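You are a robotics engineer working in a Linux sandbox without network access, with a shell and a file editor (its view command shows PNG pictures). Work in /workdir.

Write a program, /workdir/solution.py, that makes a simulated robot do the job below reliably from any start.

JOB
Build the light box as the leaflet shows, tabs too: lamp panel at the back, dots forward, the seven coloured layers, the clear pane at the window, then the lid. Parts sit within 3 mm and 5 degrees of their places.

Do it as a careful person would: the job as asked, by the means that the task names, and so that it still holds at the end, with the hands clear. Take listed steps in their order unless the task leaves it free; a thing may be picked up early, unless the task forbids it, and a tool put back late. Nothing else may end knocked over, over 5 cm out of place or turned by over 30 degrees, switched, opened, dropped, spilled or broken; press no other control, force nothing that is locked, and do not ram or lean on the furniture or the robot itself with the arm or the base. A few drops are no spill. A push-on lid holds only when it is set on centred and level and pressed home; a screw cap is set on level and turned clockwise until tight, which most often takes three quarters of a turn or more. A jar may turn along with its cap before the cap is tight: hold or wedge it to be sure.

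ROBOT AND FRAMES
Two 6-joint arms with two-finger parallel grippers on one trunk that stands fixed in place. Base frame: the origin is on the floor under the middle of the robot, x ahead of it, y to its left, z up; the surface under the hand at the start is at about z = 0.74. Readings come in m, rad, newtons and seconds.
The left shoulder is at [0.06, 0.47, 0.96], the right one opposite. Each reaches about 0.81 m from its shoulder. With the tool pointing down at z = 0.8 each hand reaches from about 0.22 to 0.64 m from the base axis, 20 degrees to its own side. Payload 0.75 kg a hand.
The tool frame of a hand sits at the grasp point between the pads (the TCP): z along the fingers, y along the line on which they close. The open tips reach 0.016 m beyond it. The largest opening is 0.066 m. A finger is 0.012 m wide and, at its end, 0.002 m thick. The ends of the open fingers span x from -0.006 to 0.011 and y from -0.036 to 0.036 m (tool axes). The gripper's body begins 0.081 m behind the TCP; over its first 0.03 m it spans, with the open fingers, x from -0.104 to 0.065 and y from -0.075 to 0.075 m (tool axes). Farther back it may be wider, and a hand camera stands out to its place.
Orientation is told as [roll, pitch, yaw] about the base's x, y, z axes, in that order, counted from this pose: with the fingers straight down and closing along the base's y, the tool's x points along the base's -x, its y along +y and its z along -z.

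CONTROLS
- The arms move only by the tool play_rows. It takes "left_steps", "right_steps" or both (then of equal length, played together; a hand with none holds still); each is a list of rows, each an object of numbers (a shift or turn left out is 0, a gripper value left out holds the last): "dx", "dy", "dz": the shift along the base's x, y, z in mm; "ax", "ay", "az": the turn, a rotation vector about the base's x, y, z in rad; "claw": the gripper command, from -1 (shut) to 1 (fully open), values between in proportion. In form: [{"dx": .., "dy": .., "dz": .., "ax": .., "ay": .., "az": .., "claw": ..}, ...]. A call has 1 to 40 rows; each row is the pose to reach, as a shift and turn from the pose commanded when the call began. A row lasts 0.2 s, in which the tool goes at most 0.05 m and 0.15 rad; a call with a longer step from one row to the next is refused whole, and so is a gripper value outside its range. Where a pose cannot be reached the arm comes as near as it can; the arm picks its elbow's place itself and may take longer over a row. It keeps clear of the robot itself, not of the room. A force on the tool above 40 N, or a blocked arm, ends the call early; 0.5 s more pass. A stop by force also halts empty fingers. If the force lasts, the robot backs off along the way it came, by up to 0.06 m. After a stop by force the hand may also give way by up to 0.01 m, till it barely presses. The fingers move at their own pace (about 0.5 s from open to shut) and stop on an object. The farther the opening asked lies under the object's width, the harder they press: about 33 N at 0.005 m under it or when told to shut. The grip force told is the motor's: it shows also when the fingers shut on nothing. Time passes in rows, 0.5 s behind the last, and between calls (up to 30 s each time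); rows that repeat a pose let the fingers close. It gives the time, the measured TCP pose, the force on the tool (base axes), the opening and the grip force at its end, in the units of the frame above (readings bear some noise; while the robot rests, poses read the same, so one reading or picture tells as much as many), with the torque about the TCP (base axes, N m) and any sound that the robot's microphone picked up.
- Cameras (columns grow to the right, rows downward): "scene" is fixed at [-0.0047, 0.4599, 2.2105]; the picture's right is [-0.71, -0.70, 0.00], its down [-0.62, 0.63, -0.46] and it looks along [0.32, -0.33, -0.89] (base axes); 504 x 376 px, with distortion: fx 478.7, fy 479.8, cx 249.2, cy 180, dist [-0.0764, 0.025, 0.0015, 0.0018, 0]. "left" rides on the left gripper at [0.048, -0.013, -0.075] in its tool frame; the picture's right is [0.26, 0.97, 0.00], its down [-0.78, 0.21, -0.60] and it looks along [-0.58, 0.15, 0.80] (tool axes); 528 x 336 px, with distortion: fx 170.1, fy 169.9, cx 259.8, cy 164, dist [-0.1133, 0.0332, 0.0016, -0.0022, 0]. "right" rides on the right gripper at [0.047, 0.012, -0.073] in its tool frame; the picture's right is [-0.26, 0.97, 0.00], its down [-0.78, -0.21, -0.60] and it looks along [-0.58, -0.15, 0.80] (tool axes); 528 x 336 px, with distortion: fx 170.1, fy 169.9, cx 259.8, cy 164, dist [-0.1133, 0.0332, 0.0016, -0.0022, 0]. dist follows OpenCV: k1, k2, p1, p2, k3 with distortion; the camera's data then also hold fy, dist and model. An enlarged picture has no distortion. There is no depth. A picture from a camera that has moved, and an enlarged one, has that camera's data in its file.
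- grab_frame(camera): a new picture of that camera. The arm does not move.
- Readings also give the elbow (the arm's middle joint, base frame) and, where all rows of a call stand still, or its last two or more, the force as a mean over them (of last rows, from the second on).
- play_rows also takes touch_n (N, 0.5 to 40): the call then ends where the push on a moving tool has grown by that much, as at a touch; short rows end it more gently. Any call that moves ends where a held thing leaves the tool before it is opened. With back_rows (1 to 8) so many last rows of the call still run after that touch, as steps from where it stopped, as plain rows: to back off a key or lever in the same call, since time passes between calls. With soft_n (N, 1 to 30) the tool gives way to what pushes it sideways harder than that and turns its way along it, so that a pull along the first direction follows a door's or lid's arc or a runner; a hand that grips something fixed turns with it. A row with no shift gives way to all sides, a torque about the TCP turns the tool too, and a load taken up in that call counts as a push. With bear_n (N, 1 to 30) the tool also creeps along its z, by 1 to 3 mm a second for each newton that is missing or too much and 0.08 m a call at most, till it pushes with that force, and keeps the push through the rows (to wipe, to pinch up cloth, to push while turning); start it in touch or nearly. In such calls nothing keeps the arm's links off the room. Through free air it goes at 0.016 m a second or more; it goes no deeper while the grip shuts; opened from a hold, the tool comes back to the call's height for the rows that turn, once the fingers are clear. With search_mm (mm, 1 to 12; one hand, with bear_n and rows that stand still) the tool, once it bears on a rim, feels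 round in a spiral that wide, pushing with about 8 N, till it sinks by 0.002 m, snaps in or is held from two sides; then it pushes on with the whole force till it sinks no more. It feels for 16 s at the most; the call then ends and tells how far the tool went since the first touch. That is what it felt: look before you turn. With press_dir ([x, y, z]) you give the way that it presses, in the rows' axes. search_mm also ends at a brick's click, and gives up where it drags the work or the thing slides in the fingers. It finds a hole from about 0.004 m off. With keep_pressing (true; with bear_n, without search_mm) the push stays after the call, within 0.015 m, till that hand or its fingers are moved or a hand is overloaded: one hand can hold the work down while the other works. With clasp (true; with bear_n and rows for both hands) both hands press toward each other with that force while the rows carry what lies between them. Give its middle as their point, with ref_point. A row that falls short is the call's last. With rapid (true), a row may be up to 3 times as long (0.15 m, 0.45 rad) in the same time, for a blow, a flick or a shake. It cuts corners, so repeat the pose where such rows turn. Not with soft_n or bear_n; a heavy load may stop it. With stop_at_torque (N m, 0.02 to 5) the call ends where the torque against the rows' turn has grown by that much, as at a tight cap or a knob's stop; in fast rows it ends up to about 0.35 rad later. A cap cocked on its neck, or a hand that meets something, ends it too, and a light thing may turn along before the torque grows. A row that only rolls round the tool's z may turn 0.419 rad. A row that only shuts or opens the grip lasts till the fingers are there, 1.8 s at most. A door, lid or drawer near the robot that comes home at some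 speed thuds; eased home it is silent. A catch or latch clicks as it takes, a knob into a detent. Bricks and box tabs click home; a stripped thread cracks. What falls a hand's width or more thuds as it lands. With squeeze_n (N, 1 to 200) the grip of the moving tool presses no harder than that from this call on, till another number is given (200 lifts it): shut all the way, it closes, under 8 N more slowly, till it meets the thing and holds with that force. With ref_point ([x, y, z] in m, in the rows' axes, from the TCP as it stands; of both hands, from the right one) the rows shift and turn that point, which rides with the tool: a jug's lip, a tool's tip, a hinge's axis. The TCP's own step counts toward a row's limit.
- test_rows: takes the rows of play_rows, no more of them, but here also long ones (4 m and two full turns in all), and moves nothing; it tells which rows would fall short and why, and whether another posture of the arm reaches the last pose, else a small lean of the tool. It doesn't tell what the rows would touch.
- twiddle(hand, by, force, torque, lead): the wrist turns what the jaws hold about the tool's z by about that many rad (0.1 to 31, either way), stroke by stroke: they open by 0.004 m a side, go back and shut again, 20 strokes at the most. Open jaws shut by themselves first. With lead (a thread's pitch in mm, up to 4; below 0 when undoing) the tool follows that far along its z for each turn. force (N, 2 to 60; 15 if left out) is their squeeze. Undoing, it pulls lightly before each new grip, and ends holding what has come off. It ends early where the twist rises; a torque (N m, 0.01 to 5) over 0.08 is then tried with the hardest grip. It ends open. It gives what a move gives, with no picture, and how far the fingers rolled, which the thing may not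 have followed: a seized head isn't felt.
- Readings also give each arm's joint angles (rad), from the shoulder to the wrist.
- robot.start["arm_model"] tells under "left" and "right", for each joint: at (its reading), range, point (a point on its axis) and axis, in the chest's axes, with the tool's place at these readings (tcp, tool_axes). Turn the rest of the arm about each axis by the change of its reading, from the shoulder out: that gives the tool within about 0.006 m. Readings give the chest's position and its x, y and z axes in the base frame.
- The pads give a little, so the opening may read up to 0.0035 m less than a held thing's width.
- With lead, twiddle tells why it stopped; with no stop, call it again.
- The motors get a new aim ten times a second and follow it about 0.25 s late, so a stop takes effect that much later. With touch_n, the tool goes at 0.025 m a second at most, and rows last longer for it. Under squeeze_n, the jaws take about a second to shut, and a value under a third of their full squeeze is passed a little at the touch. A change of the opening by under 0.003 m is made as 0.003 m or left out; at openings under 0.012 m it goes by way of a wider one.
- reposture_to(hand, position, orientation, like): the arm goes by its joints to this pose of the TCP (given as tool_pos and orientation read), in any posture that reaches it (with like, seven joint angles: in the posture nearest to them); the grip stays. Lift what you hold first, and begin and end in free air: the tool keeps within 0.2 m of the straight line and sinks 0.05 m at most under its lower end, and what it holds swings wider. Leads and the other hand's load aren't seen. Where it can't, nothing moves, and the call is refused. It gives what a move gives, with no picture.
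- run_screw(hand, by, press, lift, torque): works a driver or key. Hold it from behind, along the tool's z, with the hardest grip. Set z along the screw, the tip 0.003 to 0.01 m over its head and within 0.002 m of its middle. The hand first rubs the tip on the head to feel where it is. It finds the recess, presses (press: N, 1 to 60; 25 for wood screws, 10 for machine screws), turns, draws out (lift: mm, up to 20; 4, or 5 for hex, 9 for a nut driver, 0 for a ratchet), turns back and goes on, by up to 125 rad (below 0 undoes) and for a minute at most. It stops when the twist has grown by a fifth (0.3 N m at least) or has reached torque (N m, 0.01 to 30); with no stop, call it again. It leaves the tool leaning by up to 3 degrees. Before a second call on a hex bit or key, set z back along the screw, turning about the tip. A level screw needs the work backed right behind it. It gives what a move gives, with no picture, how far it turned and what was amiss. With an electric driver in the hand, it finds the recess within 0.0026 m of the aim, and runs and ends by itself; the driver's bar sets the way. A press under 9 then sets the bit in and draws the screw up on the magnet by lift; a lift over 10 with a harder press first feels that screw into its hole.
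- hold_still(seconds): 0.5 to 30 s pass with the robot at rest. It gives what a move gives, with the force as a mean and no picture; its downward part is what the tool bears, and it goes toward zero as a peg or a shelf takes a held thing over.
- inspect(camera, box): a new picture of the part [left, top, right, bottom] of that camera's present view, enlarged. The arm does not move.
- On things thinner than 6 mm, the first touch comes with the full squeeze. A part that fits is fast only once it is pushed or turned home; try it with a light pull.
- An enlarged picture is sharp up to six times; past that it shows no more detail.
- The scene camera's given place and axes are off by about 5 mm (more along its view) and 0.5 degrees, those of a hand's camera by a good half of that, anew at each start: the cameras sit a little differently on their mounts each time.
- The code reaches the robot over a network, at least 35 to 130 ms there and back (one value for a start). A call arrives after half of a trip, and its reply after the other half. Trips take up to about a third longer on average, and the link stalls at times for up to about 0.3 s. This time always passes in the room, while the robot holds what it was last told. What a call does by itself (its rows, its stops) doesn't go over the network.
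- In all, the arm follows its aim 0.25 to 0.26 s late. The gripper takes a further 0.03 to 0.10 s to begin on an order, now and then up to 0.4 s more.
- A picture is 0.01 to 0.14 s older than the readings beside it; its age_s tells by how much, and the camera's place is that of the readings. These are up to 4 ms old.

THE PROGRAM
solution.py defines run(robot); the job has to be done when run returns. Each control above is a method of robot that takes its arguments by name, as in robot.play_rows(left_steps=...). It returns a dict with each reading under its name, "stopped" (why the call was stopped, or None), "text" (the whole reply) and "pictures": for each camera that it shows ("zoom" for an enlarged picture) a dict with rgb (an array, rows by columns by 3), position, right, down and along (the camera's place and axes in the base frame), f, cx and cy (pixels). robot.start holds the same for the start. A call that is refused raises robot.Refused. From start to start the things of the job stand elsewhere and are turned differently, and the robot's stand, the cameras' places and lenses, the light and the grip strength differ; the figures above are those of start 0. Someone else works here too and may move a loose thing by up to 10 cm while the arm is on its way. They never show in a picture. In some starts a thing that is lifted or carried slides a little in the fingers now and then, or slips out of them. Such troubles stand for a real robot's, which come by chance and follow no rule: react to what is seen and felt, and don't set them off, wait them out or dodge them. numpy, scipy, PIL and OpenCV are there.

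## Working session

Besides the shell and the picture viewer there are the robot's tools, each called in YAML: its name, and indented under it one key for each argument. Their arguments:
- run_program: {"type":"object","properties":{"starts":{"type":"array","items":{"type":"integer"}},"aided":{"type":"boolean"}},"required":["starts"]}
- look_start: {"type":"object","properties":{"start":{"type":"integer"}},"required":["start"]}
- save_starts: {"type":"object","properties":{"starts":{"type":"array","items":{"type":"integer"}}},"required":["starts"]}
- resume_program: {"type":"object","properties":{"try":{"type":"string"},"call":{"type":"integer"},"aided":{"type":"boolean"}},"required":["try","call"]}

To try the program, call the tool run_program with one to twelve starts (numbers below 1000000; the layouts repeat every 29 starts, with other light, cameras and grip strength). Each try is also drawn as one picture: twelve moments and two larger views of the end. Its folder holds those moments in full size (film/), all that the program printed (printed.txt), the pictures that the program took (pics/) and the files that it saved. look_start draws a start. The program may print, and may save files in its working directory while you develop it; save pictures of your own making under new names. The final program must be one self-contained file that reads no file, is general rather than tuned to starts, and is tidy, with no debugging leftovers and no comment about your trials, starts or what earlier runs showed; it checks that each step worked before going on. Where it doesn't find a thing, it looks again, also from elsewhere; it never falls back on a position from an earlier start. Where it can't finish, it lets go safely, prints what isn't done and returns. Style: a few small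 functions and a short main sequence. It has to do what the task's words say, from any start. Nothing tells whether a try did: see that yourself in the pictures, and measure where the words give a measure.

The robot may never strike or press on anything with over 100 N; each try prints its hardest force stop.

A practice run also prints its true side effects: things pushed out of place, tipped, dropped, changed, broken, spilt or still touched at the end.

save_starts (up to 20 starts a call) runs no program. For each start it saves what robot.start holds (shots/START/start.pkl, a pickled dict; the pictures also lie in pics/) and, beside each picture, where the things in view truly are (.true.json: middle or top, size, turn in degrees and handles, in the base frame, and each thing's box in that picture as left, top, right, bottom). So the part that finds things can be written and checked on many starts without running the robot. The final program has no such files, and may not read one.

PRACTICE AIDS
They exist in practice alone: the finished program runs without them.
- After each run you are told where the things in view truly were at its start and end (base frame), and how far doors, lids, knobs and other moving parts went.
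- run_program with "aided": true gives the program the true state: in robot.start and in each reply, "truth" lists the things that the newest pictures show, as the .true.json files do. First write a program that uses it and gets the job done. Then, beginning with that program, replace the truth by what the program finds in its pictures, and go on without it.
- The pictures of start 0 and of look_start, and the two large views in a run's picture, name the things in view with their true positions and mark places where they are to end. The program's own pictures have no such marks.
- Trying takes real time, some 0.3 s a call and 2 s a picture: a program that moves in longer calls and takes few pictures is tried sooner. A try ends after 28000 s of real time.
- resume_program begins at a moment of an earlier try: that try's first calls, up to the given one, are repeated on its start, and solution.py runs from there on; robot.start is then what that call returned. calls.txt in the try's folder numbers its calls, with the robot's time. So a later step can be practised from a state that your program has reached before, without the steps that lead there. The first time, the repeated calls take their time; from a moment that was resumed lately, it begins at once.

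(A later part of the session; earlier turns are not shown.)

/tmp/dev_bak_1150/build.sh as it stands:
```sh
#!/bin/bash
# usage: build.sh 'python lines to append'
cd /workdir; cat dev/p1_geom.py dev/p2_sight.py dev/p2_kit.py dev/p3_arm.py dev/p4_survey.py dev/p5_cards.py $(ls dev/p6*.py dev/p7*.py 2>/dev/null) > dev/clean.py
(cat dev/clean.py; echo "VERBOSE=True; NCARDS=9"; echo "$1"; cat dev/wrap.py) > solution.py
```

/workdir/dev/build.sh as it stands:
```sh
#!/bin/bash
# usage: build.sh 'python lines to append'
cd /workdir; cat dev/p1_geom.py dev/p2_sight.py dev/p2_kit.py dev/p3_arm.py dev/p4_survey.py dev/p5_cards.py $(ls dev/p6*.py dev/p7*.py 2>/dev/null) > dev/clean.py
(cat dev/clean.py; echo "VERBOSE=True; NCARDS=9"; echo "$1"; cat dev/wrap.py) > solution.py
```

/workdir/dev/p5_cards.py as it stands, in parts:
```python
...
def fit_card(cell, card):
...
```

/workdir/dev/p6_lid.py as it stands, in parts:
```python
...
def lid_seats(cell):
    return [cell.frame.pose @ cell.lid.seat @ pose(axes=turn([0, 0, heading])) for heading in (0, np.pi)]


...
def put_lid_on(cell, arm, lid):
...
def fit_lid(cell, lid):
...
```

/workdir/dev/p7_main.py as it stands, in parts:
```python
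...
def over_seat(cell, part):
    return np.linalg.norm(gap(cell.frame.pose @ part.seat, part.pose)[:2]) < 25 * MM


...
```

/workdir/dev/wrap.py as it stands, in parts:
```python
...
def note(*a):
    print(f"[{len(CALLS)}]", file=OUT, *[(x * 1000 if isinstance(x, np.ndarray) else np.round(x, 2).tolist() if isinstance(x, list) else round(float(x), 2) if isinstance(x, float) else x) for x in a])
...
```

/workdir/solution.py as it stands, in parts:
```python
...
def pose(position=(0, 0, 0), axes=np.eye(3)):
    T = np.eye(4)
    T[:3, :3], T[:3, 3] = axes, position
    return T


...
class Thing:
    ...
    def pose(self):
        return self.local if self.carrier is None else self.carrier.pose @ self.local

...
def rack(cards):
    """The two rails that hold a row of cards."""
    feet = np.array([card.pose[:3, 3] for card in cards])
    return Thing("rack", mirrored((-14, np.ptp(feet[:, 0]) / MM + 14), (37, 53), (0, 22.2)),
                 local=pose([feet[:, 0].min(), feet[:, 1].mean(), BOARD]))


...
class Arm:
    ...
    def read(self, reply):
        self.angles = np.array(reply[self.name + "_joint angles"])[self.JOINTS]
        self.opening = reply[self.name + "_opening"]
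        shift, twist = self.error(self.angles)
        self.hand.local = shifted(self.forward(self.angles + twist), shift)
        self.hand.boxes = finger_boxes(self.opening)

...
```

```bash
cd /workdir; sed -n 760,1100p solution.py
```

```text
# ---------------------------------------------------------------- handling

def take(arm, thing, width):
    """Shut the fingers on a thing of that width in mm."""
    arm.grip(SHUT)
    if not max(width - 3.5, 0.3) < arm.opening / MM < width + 2:
        arm.grip(NARROW if width < 10 else HALF)
        raise Trouble(f"the fingers missed the {thing.name}")
    if thing.carrier is None:
        thing.home = thing.pose
    thing.side = arm.side
    thing.hand_to(arm.hand)


def track(cell, arm, thing, slide):
    """Measure where a held thing is, by the other hand's camera and, if it sees the frame, by the hand's own."""
    other, still = cell.arms[-arm.side], cell.built()
    eyes = {other: FRONT_BOX} if thing is cell.lid or slipped(thing, np.inf, 0.3) else {arm: WIDE_BOX, other: FRONT_BOX}
    views = [sight(cell, eye, still, eye.camera.look(box)) for eye, box in eyes.items()]
    spread, hands = about(-thing.local[:3, 3]) @ thing.play * slide, cell.hands()
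    if not match(views, [thing], thing, spread, still + hands, 0.6):
        raise Trouble(f"the {thing.name} is not where the hand should hold it")
    refine(views, still + [thing], {thing: spread, **{eye.hand: eye.doubt() / 3 for eye in eyes}}, hands)


def strays(thing, goal):
    """How many mm at most the thing's lower corners are off a goal pose, along each of its axes."""
    corners = np.array(list(product(*thing.boxes[0, :2], [0])))
    return np.abs(place(inv(goal) @ thing.pose, corners) - corners).max(0) / MM


def bring(cell, arm, thing, offset, slide=1.0, **how):
    """Carry a held thing to an offset (mm) from its seat; tells how far it is seen to stray from there."""
    goal = cell.frame.pose @ shifted(thing.seat, np.array(offset) * MM)
    arm.move(goal @ inv(thing.local), **how)
    track(cell, arm, thing, slide)
    return strays(thing, goal)


def ease_in(cell, arm, thing, over, tolerance, inside):
    """Line the thing up over the frame and lower it past the rim; where it catches, aim a little the other way."""
    aside = np.zeros(3)
    for attempt in range(14):
        if all(bring(cell, arm, thing, aside + over, then=up(-10), pace=0.008) < np.add(tolerance, 0.05 * attempt)):
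            sag = arm.sag
            if all(bring(cell, arm, thing, aside + inside, 2, pace=0.004) < [3.5, 3.5, 5]):
                return
            miss = gap(thing.seat, inv(cell.frame.pose) @ thing.pose)[:2] / MM - inside[:2]
            arm.sag, aside[:2] = sag, np.clip(0.5 * (aside[:2] - miss), -1, 1)
    raise Trouble(f"the {thing.name} does not go in")


def let_go(arm, thing, claw, carrier=None):
    """Open the fingers and back away."""
    arm.grip(claw)
    thing.hand_to(carrier)
    arm.move(shifted(back(arm.hand.pose, 30), up(10)), pace=0.01)
    arm.move(shifted(back(arm.hand.pose, 30), up(50)))


def watch(cell, side, thing):
    """Bring a hand's camera to where it sees the thing's seat."""
    cell.arms[side].move(cell.frame.pose @ thing.lookout(side), claw=OPEN)


def sits(cell, side, thing):
    """Whether that hand's camera shows the thing in its seat."""
    arm, others, thing.local = cell.arms[side], cell.others([thing]), thing.seat
    watch(cell, side, thing)
    view = sight(cell, arm, cell.built(), arm.camera.look(FRONT_BOX))
    seen = match([view], [thing], thing, thing.settling, others, 0.5)
    return seen and all(strays(thing, cell.frame.pose @ thing.seat) < [3, 3, 4])


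def check_seat(cell, thing):
    """Make sure that a thing that was let go sits in its place; in doubt, look with the other hand."""
    if not sits(cell, -thing.side, thing):
        withdraw(cell.arms[-thing.side])
        if not sits(cell, thing.side, thing):
            thing.hand_to(None if thing is cell.lid else cell.frame)
            raise Trouble(f"the {thing.name} does not sit in its place")
        withdraw(cell.arms[thing.side])
    thing.local = thing.seat
    cell.done.append(thing)


# ---------------------------------------------------------------- cards

def corner_grip(side):
    """The tool's pose, in a card's frame, with the fingertips on the top corner of that side."""
    return pointing([0, side * 65 * MM, 80 * MM], -side * np.pi / 2, 0.87)


def check_rack(cell, arm, card):
    """Fix the hand's pose against the rack, and measure how the cards lean in it."""
    row = [other for other in cell.cards if other.side == card.side and other not in cell.done]
    things = row + [cell.racks[card.side], cell.frame]
    view, lean = sight(cell, arm, things, arm.camera.look(WIDE_BOX)), doubt([1.2, 0.5, 0.1], [0.1, 1.5, 0.4])
    for other in row:
        locate([view], [other], other, lean, things + [arm.hand])
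    refine([view], things, {arm.hand: arm.doubt(), **{other: lean for other in row}}, [arm.hand])
    arm.learn()
    if support([view], [card], things + [arm.hand]) < 0.4:
        raise Trouble(f"the {card.name} is not where it stood")


def pick_card(cell, arm, card):
    """Close in on the card's outer corner, checking on the way, and draw it out of the rack."""
    def grip():
        """The corner grip on the card as it will stand when the fingers have pushed it nearly upright."""
        return nudge(card.pose, gap(card.pose, np.eye(4)) * [0, 0, 0, 0.6, 0.6, 0]) @ corner_grip(arm.side)

    above = shifted(back(grip(), 30), [-0.03, 0, 0.07])
    arm.move(shifted(above, up(40)), above, claw=HALF)
    check_rack(cell, arm, card)
    arm.move(back(grip(), 28), pace=0.015, claw=NARROW)
    check_rack(cell, arm, card)
    for attempt in range(5):
        arm.move(grip(), pace=0.008)
        check_rack(cell, arm, card)
        if all(np.abs(gap(grip(), arm.hand.pose)[:3]) < (np.array([2.2, 3, 3]) + 0.3 * attempt) * MM):
            break
    take(arm, card, 2)
    card.local[1, 3] = 0
    arm.move(shifted(arm.hand.pose, up(30)), pace=0.008)
    if card.pose[2, 3] < card.home[2, 3] + 12 * MM:
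        let_go(arm, card, NARROW)
        raise Trouble(f"the {card.name} sticks in the rack")
    arm.move(shifted(arm.hand.pose, up(148)))


def slipped(card, slide=9 * MM, swing=0.22):
    """Whether a held card has slid or swung in the fingers by more than that."""
    miss = gap(np.eye(4), card.local @ corner_grip(card.side))
    return np.hypot(miss[0], miss[2]) > slide or abs(miss[4]) > swing


def check_grip(cell, arm, card):
    """Show the card to the other hand's camera, so high that it clears the frame even if it has swung down."""
    other, taken, fits = cell.arms[-arm.side], card.local, []
    watch(cell, other.side, card)
    arm.move(cell.frame.pose @ shifted(card.seat, [0, arm.side * 0.05, 0.175]) @ corner_grip(arm.side))
    view = sight(cell, other, cell.built(), other.camera.look(TALL_BOX))
    for angle in np.arange(0, 1.4, 0.15):
        card.local = pose(up(min(25 * angle, 12)), turn([0, angle, 0])) @ inv(corner_grip(arm.side))
        locate([view], [card], card, about(-card.local[:3, 3]) @ doubt([5, 4, 6], [2, 5, 2]), cell.hands())
        fits.append((support([view], [card], cell.hands()), card.local))
    _, card.local = max(fits, key=lambda fit: fit[0])
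    if not slipped(card):
        card.local = taken


def hand_over(cell, arm, card):
    """Pass a card to the other hand, which takes it afresh by its free corner."""
    other = cell.arms[-arm.side]
    bring(cell, arm, card, [0, 0, 140], 5, pace=0.015)
    other.move(back(card.pose @ corner_grip(other.side), 90), claw=NARROW)
    for short in (40, 25, 0, 0):
        other.move(back(card.pose @ corner_grip(other.side), short), pace=0.01)
        track(cell, arm, card, 2)
    take(other, card, 2)
    let_go(arm, card, NARROW, other.hand)


def insert_card(cell, arm, card):
    """Lead the card into its slot and down as far as the fingers clear the rim; it slides the rest of the way."""
    watch(cell, -arm.side, card)
    bring(cell, arm, card, [0, arm.side * 10, 130], 3)
    arm.move(cell.frame.pose @ shifted(card.seat, up(110)) @ inv(card.local), pace=0.01)
    ease_in(cell, arm, card, [0, arm.side * 1.1, 93], [2.0, 1.1, 4], [0, arm.side * 0.6, 75])
    arm.move(cell.frame.pose @ shifted(card.seat, up(27)) @ inv(card.local), pace=0.006)
    let_go(arm, card, AJAR, cell.frame)


def fit_card(cell, card):
    if card.carrier is None:
        pick_card(cell, cell.arms[card.side], card)
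    if card.carrier is not cell.frame:
        check_grip(cell, cell.arms[card.side], card)
        if slipped(card):
            hand_over(cell, cell.arms[card.side], card)
        insert_card(cell, cell.arms[card.side], card)
    check_seat(cell, card)


# ---------------------------------------------------------------- lid

KNOB_GRIPS = np.array([pose(axes=turn([0, 0, heading])) @ pointing([-3 * MM, 0, 58 * MM], 0, lean)
                       for heading in np.radians(range(0, 360, 5)) for lean in (0.6, 0.69, 0.78, 0.87)])


def lid_ease(arm, poses, grips):
    """How easily the arm holds the lid at, and a little over, each of the poses with each of the grips."""
    tools = np.array(poses)[:, None] @ np.array(grips)
    return arm.ease(np.array([tools, pose(up(50)) @ tools @ pose(up(-30))])).min(0)


def lid_seats(cell):
    return [cell.frame.pose @ cell.lid.seat @ pose(axes=turn([0, 0, heading])) for heading in (0, np.pi)]


def plan_carry(cell, start, goals):
    """The ease, arm and grip with which the lid is carried most easily from the start to one of the goals."""
    plans = []
    for arm in cell.arms.values():
        ease = np.minimum(lid_ease(arm, [start], KNOB_GRIPS)[0], lid_ease(arm, goals, KNOB_GRIPS).max(0))
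        plans.append((ease.max(), arm, KNOB_GRIPS[ease.argmax()]))
    return max(plans, key=lambda plan: plan[0])


def free_places(cell):
    """Poses of the lid on free parts of the board behind the frame."""
    taken = np.concatenate([place(thing.pose, thing.points) for thing in [cell.frame, *cell.racks.values()]])
    middle = [cell.frame.pose[0, 3], np.mean([rack.pose[1, 3] for rack in cell.racks.values()]), BOARD]
    spots = [at for at in grid([150, 170], range(-240, 241, 30), [0]) + middle
             if np.linalg.norm(taken[:, :2] - at[:2], axis=1).min() > 0.11]
    return [pose(at, turn([0, 0, heading])) for at in spots for heading in np.radians(range(0, 360, 15))]


def pick_lid(cell, lid):
    """Take the lid by its knob, with a grip that will do for the frame or else for a place nearer by."""
    find_lid(cell)
    for arm in cell.arms.values():
        park(arm)
    ease, arm, grip = plan_carry(cell, lid.pose, lid_seats(cell))
    if ease < 0.4:
        ease, arm, grip = plan_carry(cell, lid.pose, [lid.pose])
    above = shifted(back(lid.pose @ grip, 40), up(50))
    arm.move(shifted(back(above, 20), up(70)), above, claw=HALF)
    for short, pace in ((25, 0.015), (0, 0.008)):
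        sight(cell, arm, [lid], arm.camera.look(WIDE_BOX), 0.65)
        arm.move(back(lid.pose @ grip, short), pace=pace)
    sight(cell, arm, [lid], arm.camera.look(WIDE_BOX))
    take(arm, lid, 20)
    arm.move(shifted(back(arm.hand.pose, 10), up(40)), pace=0.012)


def shift_lid(cell, arm, lid):
    """Put the lid down where it can be taken with a better grip."""
    places, seats = free_places(cell), lid_seats(cell)
    eases = lid_ease(arm, places, [inv(lid.local)])[:, 0]
    _, stop = max(zip(eases, places), key=lambda way: min(way[0], plan_carry(cell, way[1], seats)[0]))
    for height, pace in ((60, 0.02), (-4, 0.008)):
        arm.move(shifted(stop, up(height)) @ inv(lid.local), pace=pace)
    let_go(arm, lid, HALF)


def put_lid_on(cell, arm, lid):
    clear = shifted(back(arm.hand.pose, 30), [0, 0, BOARD + 0.16 - lid.pose[2, 3]])
    arm.move(clear)
    watch(cell, -arm.side, lid)
    bring(cell, arm, lid, [0, 0, 65], 5)
    bring(cell, arm, lid, [0, 0, 35], 1.5, pace=0.01)
    ease_in(cell, arm, lid, [0, 0, 13], [1.3, 1.3, 3.5], [0, 0, -3])
    let_go(arm, lid, HALF, cell.frame)


def fit_lid(cell, lid):
    for arm in cell.arms.values():
        withdraw(arm)
    for _ in range(3):
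        if lid.carrier is None:
            pick_lid(cell, lid)
        if lid.carrier is not cell.frame:
            arm = cell.arms[lid.side]
            eases = lid_ease(arm, lid_seats(cell), [inv(lid.local)])
            lid.seat = inv(cell.frame.pose) @ lid_seats(cell)[eases.argmax()]
            (put_lid_on if eases.max() > 0.3 else shift_lid)(cell, arm, lid)
        if lid.carrier is cell.frame:
            return check_seat(cell, lid)
    raise Trouble("the lid cannot be taken in a grip that reaches the frame")


# ---------------------------------------------------------------- the job

def over_seat(cell, part):
    return np.linalg.norm(gap(cell.frame.pose @ part.seat, part.pose)[:2]) < 25 * MM


def recover(cell, arm):
    """Give up a part that has slipped out of the fingers, and take the hand out of the way."""
    part = cell.held(arm)
    if part and arm.opening < 0.3 * MM:
        part.hand_to(cell.frame if over_seat(cell, part) else None)
    withdraw(arm)


def survey(cell):
    """Take the hands out of the way and see where things are now."""
    for arm in cell.arms.values():
        recover(cell, arm)
        arm.errors.clear()
        if not cell.held(arm):
            calibrate(arm)
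    if cell.lid.side is None or not over_seat(cell, cell.lid):
        find_frame(cell)
    if any(card.carrier is None for card in cell.cards) and not any(map(cell.held, cell.arms.values())):
        find_cards(cell)


def retire(cell, arm):
    """Set down what the hand still holds where it came from, and park the hand."""
    recover(cell, arm)
    part = cell.held(arm)
    if part:
        for height, pace in ((150, 0.035), (2 if part is cell.lid else 24, 0.008)):
            arm.move(shifted(part.home, up(height)) @ inv(part.local), pace=pace)
        let_go(arm, part, HALF)
        withdraw(arm)


def run(robot):
    cell = Cell(robot)
    for cell.tries in range(10):
        try:
            survey(cell)
            for card in cell.cards[len(cell.done):]:
                fit_card(cell, card)
            fit_lid(cell, cell.lid)
            break
        except (Trouble, robot.Refused) as trouble:
            print("Trouble:", trouble)
    for arm in cell.arms.values():
        try:
            retire(cell, arm)
        except (Trouble, robot.Refused) as trouble:
            print("Trouble:", trouble)
    missing = [part.name for part in cell.cards + [cell.lid] if part not in cell.done]
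    print("Not in place: " + ", ".join(missing) if missing else "The light box is built.")
```

```bash
cd /workdir; cat dev/p6_lid.py | sed -n 1,200p | grep -n "rack\|def "; cat dev/p7_main.py; cat dev/wrap.py; cat /tmp/exp_lid.py; cat /tmp/exp_swing.py; grep -n "def fit_card" -A14 dev/p5_cards.py
```

```text
9:def lid_ease(arm, poses, grips):
15:def lid_seats(cell):
19:def plan_carry(cell, start, goals):
28:def free_places(cell):
30:    taken = np.concatenate([place(thing.pose, thing.points) for thing in [cell.frame, *cell.racks.values()]])
31:    middle = [cell.frame.pose[0, 3], np.mean([rack.pose[1, 3] for rack in cell.racks.values()]), BOARD]
37:def pick_lid(cell, lid):
57:def shift_lid(cell, arm, lid):
67:def put_lid_on(cell, arm, lid):
77:def fit_lid(cell, lid):


# ---------------------------------------------------------------- the job

def over_seat(cell, part):
    return np.linalg.norm(gap(cell.frame.pose @ part.seat, part.pose)[:2]) < 25 * MM


def recover(cell, arm):
    """Give up a part that has slipped out of the fingers, and take the hand out of the way."""
    part = cell.held(arm)
    if part and arm.opening < 0.3 * MM:
        part.hand_to(cell.frame if over_seat(cell, part) else None)
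    withdraw(arm)


def survey(cell):
    """Take the hands out of the way and see where things are now."""
    for arm in cell.arms.values():
        recover(cell, arm)
        arm.errors.clear()
        if not cell.held(arm):
            calibrate(arm)
    if cell.lid.side is None or not over_seat(cell, cell.lid):
        find_frame(cell)
    if any(card.carrier is None for card in cell.cards) and not any(map(cell.held, cell.arms.values())):
        find_cards(cell)


def retire(cell, arm):
    """Set down what the hand still holds where it came from, and park the hand."""
    recover(cell, arm)
    part = cell.held(arm)
    if part:
        for height, pace in ((150, 0.035), (2 if part is cell.lid else 24, 0.008)):
            arm.move(shifted(part.home, up(height)) @ inv(part.local), pace=pace)
        let_go(arm, part, HALF)
        withdraw(arm)


def run(robot):
    cell = Cell(robot)
    for cell.tries in range(10):
        try:
            survey(cell)
            for card in cell.cards[len(cell.done):]:
                fit_card(cell, card)
            fit_lid(cell, cell.lid)
            break
        except (Trouble, robot.Refused) as trouble:
            note("TROUBLE", trouble)
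            print("Trouble:", trouble)
    for arm in cell.arms.values():
        try:
            retire(cell, arm)
        except (Trouble, robot.Refused) as trouble:
            print("Trouble:", trouble)
    missing = [part.name for part in cell.cards + [cell.lid] if part not in cell.done]
    print("Not in place: " + ", ".join(missing) if missing else "The light box is built.")


# ================= dev only
import pickle, time, traceback
np.set_printoptions(precision=1, suppress=True, linewidth=200)
CALLS = []; OUT = None
def note(*a):
    print(f"[{len(CALLS)}]", file=OUT, *[(x * 1000 if isinstance(x, np.ndarray) else np.round(x, 2).tolist() if isinstance(x, list) else round(float(x), 2) if isinstance(x, float) else x) for x in a])
class Logged:
    def __init__(s, robot):
        s.r, s.start, s.Refused = robot, robot.start, robot.Refused
    def __getattr__(s, name):
        def call(**k):
            r = getattr(s.r, name)(**k)
            q = {a: b for a, b in r.items() if a != "pictures"}
            q["pictures"] = {c: {a: b for a, b in p.items() if a != "rgb"} for c, p in (r.get("pictures") or {}).items()}
            CALLS.append((name, k, q))
            if r.get("stopped"): note("STOPPED", r["stopped"]); print(len(CALLS), "STOPPED", r["stopped"])
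            return r
        return call
_run, _locate, _spot = run, locate, spot
HOOK = None
def locate(views, things, mover, spread, blinds=()):
    before = mover.local
    _locate(views, things, mover, spread, blinds)
    if VERBOSE: note("  loc", mover.name, gap(before, mover.local), [support([v], things, blinds) for v in views])
    if HOOK: HOOK(views, things, mover, blinds)
def spot(view, thing, *a, **k):
    s = _spot(view, thing, *a, **k)
    if VERBOSE and s > 0.2: note("  spot", thing.name, float(s), thing.pose[:3, 3])
    return s
def run(robot):
    global OUT
    t0 = time.process_time()
    if type(robot).__name__ != "Replay": OUT = open("notes.txt", "w", buffering=1)
    try:
        _run(Logged(robot))
    except Exception:
        print(*[l.strip()[-110:] for l in traceback.format_exc().splitlines()[3:] if "~" not in l and "^" not in l][-7:], sep="\n")
    print("cpu", round(time.process_time() - t0), "t", max(c[2].get("t", 0) for c in CALLS), "calls", len(CALLS), "pics", sum(c[0] == "inspect" for c in CALLS))
    if type(robot).__name__ != "Replay":
        pickle.dump((robot.start, CALLS), open("log.pkl", "wb"))
_ease_in, _take = ease_in, take
ST = dict(drop=1, perch=1)
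def ease_in(cell, arm, thing, over, tol, inside):
    if thing is cell.lid and ST['perch']:
        ST['perch'] = 0
        bring(cell, arm, thing, [0, 5, 16], pace=0.008); bring(cell, arm, thing, [0, 5, 9], pace=0.004); return
    _ease_in(cell, arm, thing, over, tol, inside)
_put = put_lid_on
def put_lid_on(cell, arm, lid):
    if ST['drop']:
        ST['drop'] = 0
        arm.move(shifted(arm.hand.pose, [-0.055, 0, 0.03])); arm.grip(HALF); arm.grip(SHUT)
        raise Trouble("test drop")
    _put(cell, arm, lid)
_take = take
SW = dict(lamp=(0.58,0), pink=(0.45,8), orange=(0.3,0), yellow=(0.58,6), green=(0.19,0), teal=(0.5,8), blue=(0.58,0), purple=(0.26,5), clear=(0.55,0))
def take(arm, thing, width):
    k = thing.name.split()[0]
    if thing.carrier is None and k in SW:
        a, b = SW.pop(k)
        arm.move(back(arm.hand.pose @ pose(axes=turn([0, -a, 0])), b), pace=0.01)
    _take(arm, thing, width)
182:def fit_card(cell, card):
183-    if card.carrier is None:
184-        pick_card(cell, cell.arms[card.side], card)
185-    if card.carrier is not cell.frame:
186-        check_grip(cell, cell.arms[card.side], card)
187-        if slipped(card):
188-            hand_over(cell, cell.arms[card.side], card)
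189-        insert_card(cell, cell.arms[card.side], card)
190-    check_seat(cell, card)
```

```bash
cd /workdir; cp -r dev /tmp/dev_bak_1235; python - <<'E'
import re
def sub(f,a,b):
    s=open(f).read(); assert s.count(a)==1,(f,a,s.count(a)); open(f,'w').write(s.replace(a,b))
sub('dev/p6_lid.py','np.mean([rack.pose[1, 3] for rack in cell.racks.values()])','np.mean([rails.pose[1, 3] for rails in cell.racks.values()])')
sub('dev/p6_lid.py','def put_lid_on(cell, arm, lid):\n','def put_lid_on(cell, arm, lid):\n    """Carry the lid over the frame and lower it on, watched by the other hand\'s camera."""\n')
sub('dev/p6_lid.py','def fit_lid(cell, lid):\n','def fit_lid(cell, lid):\n    """Close the box, by way of a stop on the board where one grip cannot do it."""\n')
sub('dev/p6_lid.py','def lid_seats(cell):\n','def lid_seats(cell):\n    """The lid fits either way round."""\n')
sub('dev/p5_cards.py','def fit_card(cell, card):\n','def fit_card(cell, card):\n    """Bring a card into its slot, from whichever stage it has reached."""\n')
sub('dev/p7_main.py','def over_seat(cell, part):\n','def over_seat(cell, part):\n    """Whether the part was last known in or above its seat."""\n')
sub('dev/p7_main.py','    for cell.tries in range(10):\n','    while cell.tries < 10:\n')
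sub('dev/p7_main.py','''            note("TROUBLE", trouble)
            print("Trouble:", trouble)
''','''            note("TROUBLE", trouble)
            print("Trouble:", trouble)
            cell.tries += 1
''')
E
dev/build.sh "VERBOSE=False"; python -c "import solution"; tail -5 solution.py; ls runs | tail -3
```

```text
    except Exception:
        print(*[l.strip()[-110:] for l in traceback.format_exc().splitlines()[3:] if "~" not in l and "^" not in l][-7:], sep="\n")
    print("cpu", round(time.process_time() - t0), "t", max(c[2].get("t", 0) for c in CALLS), "calls", len(CALLS), "pics", sum(c[0] == "inspect" for c in CALLS))
    if type(robot).__name__ != "Replay":
        pickle.dump((robot.start, CALLS), open("log.pkl", "wb"))
029_start132
030_start125
030_start132
```

run_program:
  starts: [116,149,150]
  aided: true

```text
start 116: the program ran to its end; ended at 457 s after 335 calls; force stops 0; side effects: none; picture: runs/031_start116/film.png
truly, at the start (base frame, m): clear pane middle [0.432, -0.175, 0.801], turned -90.0 degrees; purple landscape layer middle [0.492, 0.235, 0.801], turned -90.0 degrees; blue landscape layer middle [0.465, -0.175, 0.801], turned -90.0 degrees; teal landscape layer middle [0.452, 0.235, 0.801], turned -90.0 degrees; green landscape layer middle [0.502, -0.175, 0.801], turned -90.0 degrees; yellow landscape layer middle [0.572, 0.235, 0.801], turned -90.0 degrees; orange landscape layer middle [0.532, 0.235, 0.801], turned -90.0 degrees; pink landscape layer middle [0.537, -0.175, 0.801], turned -90.0 degrees; white lamp panel middle [0.612, 0.235, 0.801], turned -90.0 degrees; wooden light box lid middle [0.66, -0.15, 0.776], turned 75.0 degrees; white light box frame middle [0.495, 0.03,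 0.794], turned -90.0 degrees
truly, at the end (base frame, m): clear pane middle [0.451, 0.03, 0.809], turned -90.0 degrees; purple landscape layer middle [0.462, 0.03, 0.809], turned -90.0 degrees; teal landscape layer middle [0.484, 0.029, 0.809], turned -90.0 degrees; orange landscape layer middle [0.517, 0.03, 0.809], turned -90.0 degrees; wooden light box lid middle [0.496, 0.03, 0.861], turned 90.0 degrees
The light box is built.
cpu 41 t 457.3 calls 335 pics 132

start 149: the program ran to its end; ended at 1134 s after 791 calls; force stops 2, the hardest at 40 N; side effects: none; picture: runs/031_start149/film.png
truly, at the start (base frame, m): clear pane middle [0.432, -0.175, 0.801], turned -90.0 degrees; purple landscape layer middle [0.492, 0.235, 0.801], turned -90.0 degrees; blue landscape layer middle [0.465, -0.175, 0.801], turned -90.0 degrees; teal landscape layer middle [0.452, 0.235, 0.801], turned -90.0 degrees; green landscape layer middle [0.502, -0.175, 0.801], turned -90.0 degrees; yellow landscape layer middle [0.572, 0.235, 0.801], turned -90.0 degrees; orange landscape layer middle [0.532, 0.235, 0.801], turned -90.0 degrees; pink landscape layer middle [0.537, -0.175, 0.801], turned -90.0 degrees; white lamp panel middle [0.612, 0.235, 0.801], turned -90.0 degrees; wooden light box lid middle [0.672, -0.085, 0.776], turned -175.0 degrees; white light box frame middle [0.495, 0.03, 0.794], turned -90.0 degrees; teal box lid flap middle [0.6, 0.914, 0.741], turned to 0.0 degrees (shut 90.0, open 0.0)
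truly, at the end (base frame, m): clear pane middle [0.516, 0.072, 0.809], turned -64.0 degrees; purple landscape layer middle [0.526, 0.078, 0.809], turned -64.0 degrees; blue landscape layer middle [0.536, 0.083, 0.809], turned -64.0 degrees; teal landscape layer middle [0.545, 0.088, 0.809], turned -64.0 degrees; green landscape layer middle [0.556, 0.093, 0.809], turned -64.0 degrees; yellow landscape layer middle [0.566, 0.098, 0.809], turned -64.0 degrees; orange landscape layer middle [0.576, 0.103, 0.809], turned -64.0 degrees; pink landscape layer middle [0.585, 0.107, 0.809], turned -64.0 degrees; white lamp panel middle [0.595, 0.112, 0.809], turned -64.0 degrees; wooden light box lid middle [0.706, -0.206, 0.776], turned -75.0 degrees
truly, parts that move: teal box lid flap turns from 90 (shut) to 0 (open) degrees: 0 at the start, 0 to 0 on the way, 0 at the end
Trouble: the right arm cannot reach [0.5 0.  1. ]
Trouble: the left camera does not show the frame where it should be
Trouble: the right arm cannot reach [ 0.7 -0.2  0.8]
457 STOPPED stopped in row 3 (right hand): the force on the tool passed its limit at 40 N (the readings are from after the stop); the commanded pose is now the measured one
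Trouble: the right arm was stopped: stopped in row 3 (right hand): the force on the tool passed its limit at 40 N (the readings are from after the stop); the commanded pose is now the measured one
462 STOPPED stopped in row 3 (right hand): the force on the tool passed its limit at 40 N (the readings are from after the stop); the commanded pose is now the measured one
Trouble: the right arm was stopped: stopped in row 3 (right hand): the force on the tool passed its limit at 40 N (the readings are from after the stop); the commanded pose is now the measured one
Trouble: the left arm cannot reach [0.4 0.2 1. ]
Trouble: the lid cannot be taken in a grip that reaches the frame
Trouble: the lid cannot be taken in a grip that reaches the frame
Trouble: the lid cannot be taken in a grip that reaches the frame
Trouble: the lid cannot be taken in a grip that reaches the frame
Not in place: lid
cpu 93 t 1133.8 calls 791 pics 303

start 150: the program ran to its end; ended at 511 s after 373 calls; force stops 0; side effects: none; picture: runs/031_start150/film.png
truly, at the start (base frame, m): clear pane middle [0.432, -0.175, 0.801], turned -90.0 degrees; purple landscape layer middle [0.492, 0.235, 0.801], turned -90.0 degrees; blue landscape layer middle [0.465, -0.175, 0.801], turned -90.0 degrees; teal landscape layer middle [0.452, 0.235, 0.801], turned -90.0 degrees; green landscape layer middle [0.502, -0.175, 0.801], turned -90.0 degrees; yellow landscape layer middle [0.572, 0.235, 0.801], turned -90.0 degrees; orange landscape layer middle [0.532, 0.235, 0.801], turned -90.0 degrees; pink landscape layer middle [0.537, -0.175, 0.801], turned -90.0 degrees; white lamp panel middle [0.612, 0.235, 0.801], turned -90.0 degrees; wooden light box lid middle [0.665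, -0.102, 0.776], turned 34.0 degrees; white light box frame middle [0.495, 0.03, 0.794], turned -90.0 degrees; slate project board middle [0.565, 0.03, 0.755], turned -90.0 degrees
truly, at the end (base frame, m): clear pane middle [0.451, 0.03, 0.809], turned -90.0 degrees; purple landscape layer middle [0.462, 0.029, 0.809], turned -90.0 degrees; teal landscape layer middle [0.484, 0.03, 0.809], turned -90.0 degrees; wooden light box lid middle [0.495, 0.03, 0.861], turned 90.0 degrees
The light box is built.
cpu 47 t 511.1 calls 373 pics 156
```

View /workdir/runs/031_start149/film.png

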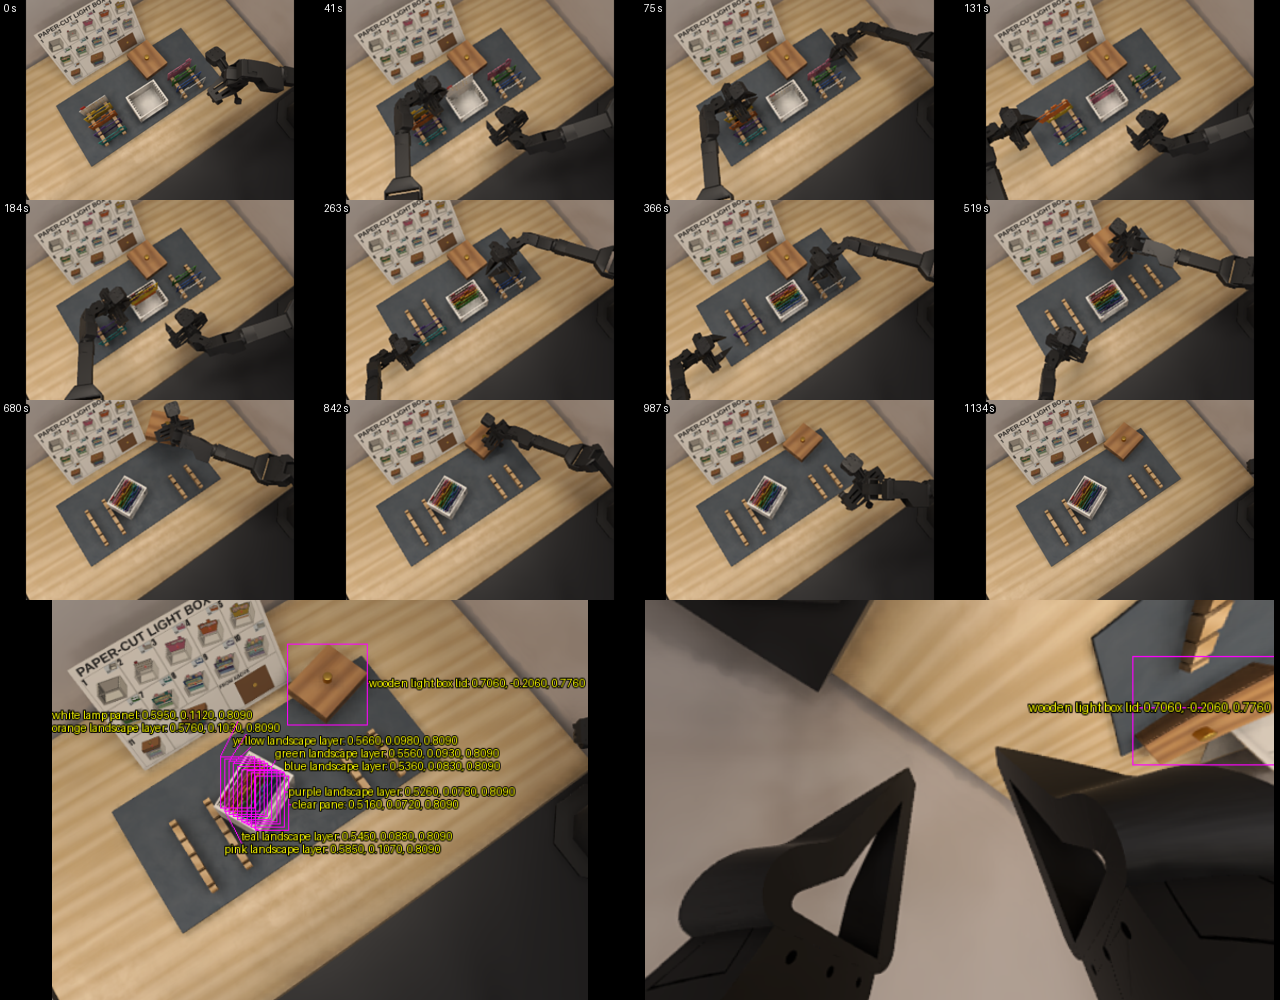

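```bash
cd /workdir; ls runs/031_start149 runs/031_start149/film; cat runs/031_start149/notes.txt | cut -c1-200 | grep -n -i "trouble\|stopped" ; wc -l runs/031_start149/notes.txt; cat dev/truth.py dev/events.py dev/pics.py
```

```text
runs/031_start149:
calls.txt
film
film.png
log.pkl
notes.txt
pics
printed.txt
solution.py

runs/031_start149/film:
00_0s.png
01_41s.png
02_75s.png
03_131s.png
04_184s.png
05_263s.png
06_366s.png
07_519s.png
08_680s.png
09_842s.png
10_987s.png
11_1134s.png
153:[404] TROUBLE the right arm cannot reach [0.5 0.  1. ]
164:[419] TROUBLE the left camera does not show the frame where it should be
174:[452] TROUBLE the right arm cannot reach [ 0.7 -0.2  0.8]
175:[457] STOPPED stopped in row 3 (right hand): the force on the tool passed its limit at 40 N (the readings are from after the stop); the commanded pose is now the measured one
176:[457] TROUBLE the right arm was stopped: stopped in row 3 (right hand): the force on the tool passed its limit at 40 N (the readings are from after the stop); the commanded pose is now the measured on
177:[462] STOPPED stopped in row 3 (right hand): the force on the tool passed its limit at 40 N (the readings are from after the stop); the commanded pose is now the measured one
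178:[462] TROUBLE the right arm was stopped: stopped in row 3 (right hand): the force on the tool passed its limit at 40 N (the readings are from after the stop); the commanded pose is now the measured on
188:[496] TROUBLE the left arm cannot reach [0.4 0.2 1. ]
203:[555] TROUBLE the lid cannot be taken in a grip that reaches the frame
222:[632] TROUBLE the lid cannot be taken in a grip that reaches the frame
243:[710] TROUBLE the lid cannot be taken in a grip that reaches the frame
268:[787] TROUBLE the lid cannot be taken in a grip that reaches the frame
268 runs/031_start149/notes.txt
import sys,glob,pickle
d=glob.glob(f'/workdir/runs/{sys.argv[1]}*')[0]
st,C=pickle.load(open(d+'/log.pkl','rb')); last={}
for i,r in enumerate([st]+[c[2] for c in C]):
    out=[]
    for t in r.get('truth') or []:
        if 'centre' not in t or 'tilt' not in t: continue
        v=(t['centre'],t['yaw'],t['tilt']); n=t['name'].split(); n=n[-1] if n[-1] in('lid','frame','pane','board') else n[1] if n[1]=='lamp' else n[0]
        if n in last and last[n]!=v and (len(sys.argv)<3 or n in sys.argv[2:]): out.append(f"{n} {[round(1000*x) for x in v[0]]} {v[1]} {v[2]}")
        last[n]=v
    if out: print(i,'; '.join(out))
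"""events.py RUNPREFIX...: moments at which a held thing moved relative to the hand, by truth"""
import glob,sys,pickle,numpy as np
from scipy.spatial.transform import Rotation as R
for d in sorted(sum((glob.glob(f'/workdir/runs/{a}*') for a in sys.argv[1:]),[])):
    try: st,C=pickle.load(open(d+'/log.pkl','rb'))
    except Exception: continue
    out=[]; prev={}; n0={}
    for i,(n,k,r) in enumerate(C,1):
        if n!='play_rows': continue
        T={t['name']:t for t in r.get('truth') or [] if 'centre' in t and 'tilt' in t and t['centre'][2]>0.76 and 'frame' not in t['name'] and 'leaflet' not in t['name']}
        for h in('left','right'):
            if h+'_steps' not in k: continue
            p=np.array(r[h+'_tool_pos']); shut=r[h+'_grip_force']>10
            if h in prev and prev[h][0] in T and shut:
                nm,dist,tilt,t0=prev[h]; t=T[nm]; dd=np.linalg.norm(p-t['centre']); n0[h]+=1
                if abs(dd-dist)>0.007 or (t['tilt']-tilt>6): out.append(f"{nm.split()[0 if 'lid' not in nm else -1][:5]}@{i} move{n0[h]} t+{r['t']-t0:.0f} d{1000*(dd-dist):.0f} tilt{t['tilt']}")
                prev[h]=(nm,dd,t['tilt'],t0)
            elif shut and T and h not in prev:
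                nm=min(T,key=lambda a:np.linalg.norm(p-T[a]['centre'])); prev[h]=(nm,np.linalg.norm(p-T[nm]['centre']),T[nm]['tilt'],r['t']); n0[h]=0
            elif not shut: prev.pop(h,None)
    if out: print(d[14:],' | '.join(out[:7]))
"""pics.py RUN call[:x0,y0,x1,y1] ... -> /tmp/a.png"""
import sys,glob,cv2,numpy as np,os,pickle; sys.path.insert(0,'/workdir/dev')
from sheet import sheet
d=glob.glob(f'/workdir/runs/{sys.argv[1]}*')[0]
st,C=pickle.load(open(d+'/log.pkl','rb'))
files=sorted((f for f in glob.glob(d+'/pics/*.png') if '/000_' not in f),key=lambda f:int(os.path.basename(f).split('_')[0]))
at={}
for i,c in enumerate(C):
    for p in c[2]['pictures']: at[i+1]=files.pop(0)
ims=[]
for a in sys.argv[2:]:
    n,*box=a.split(':'); im=cv2.imread(at[int(n)])
    if box: x0,y0,x1,y1=map(int,box[0].split(',')); im=im[y0:y1,x0:x1]
    ims.append(np.uint8(255*(im/255.)**.7))
n=len(ims); sheet(ims,2 if n<5 else 3,size=(760,482) if n<5 else (600,381),labels=sys.argv[2:])
```

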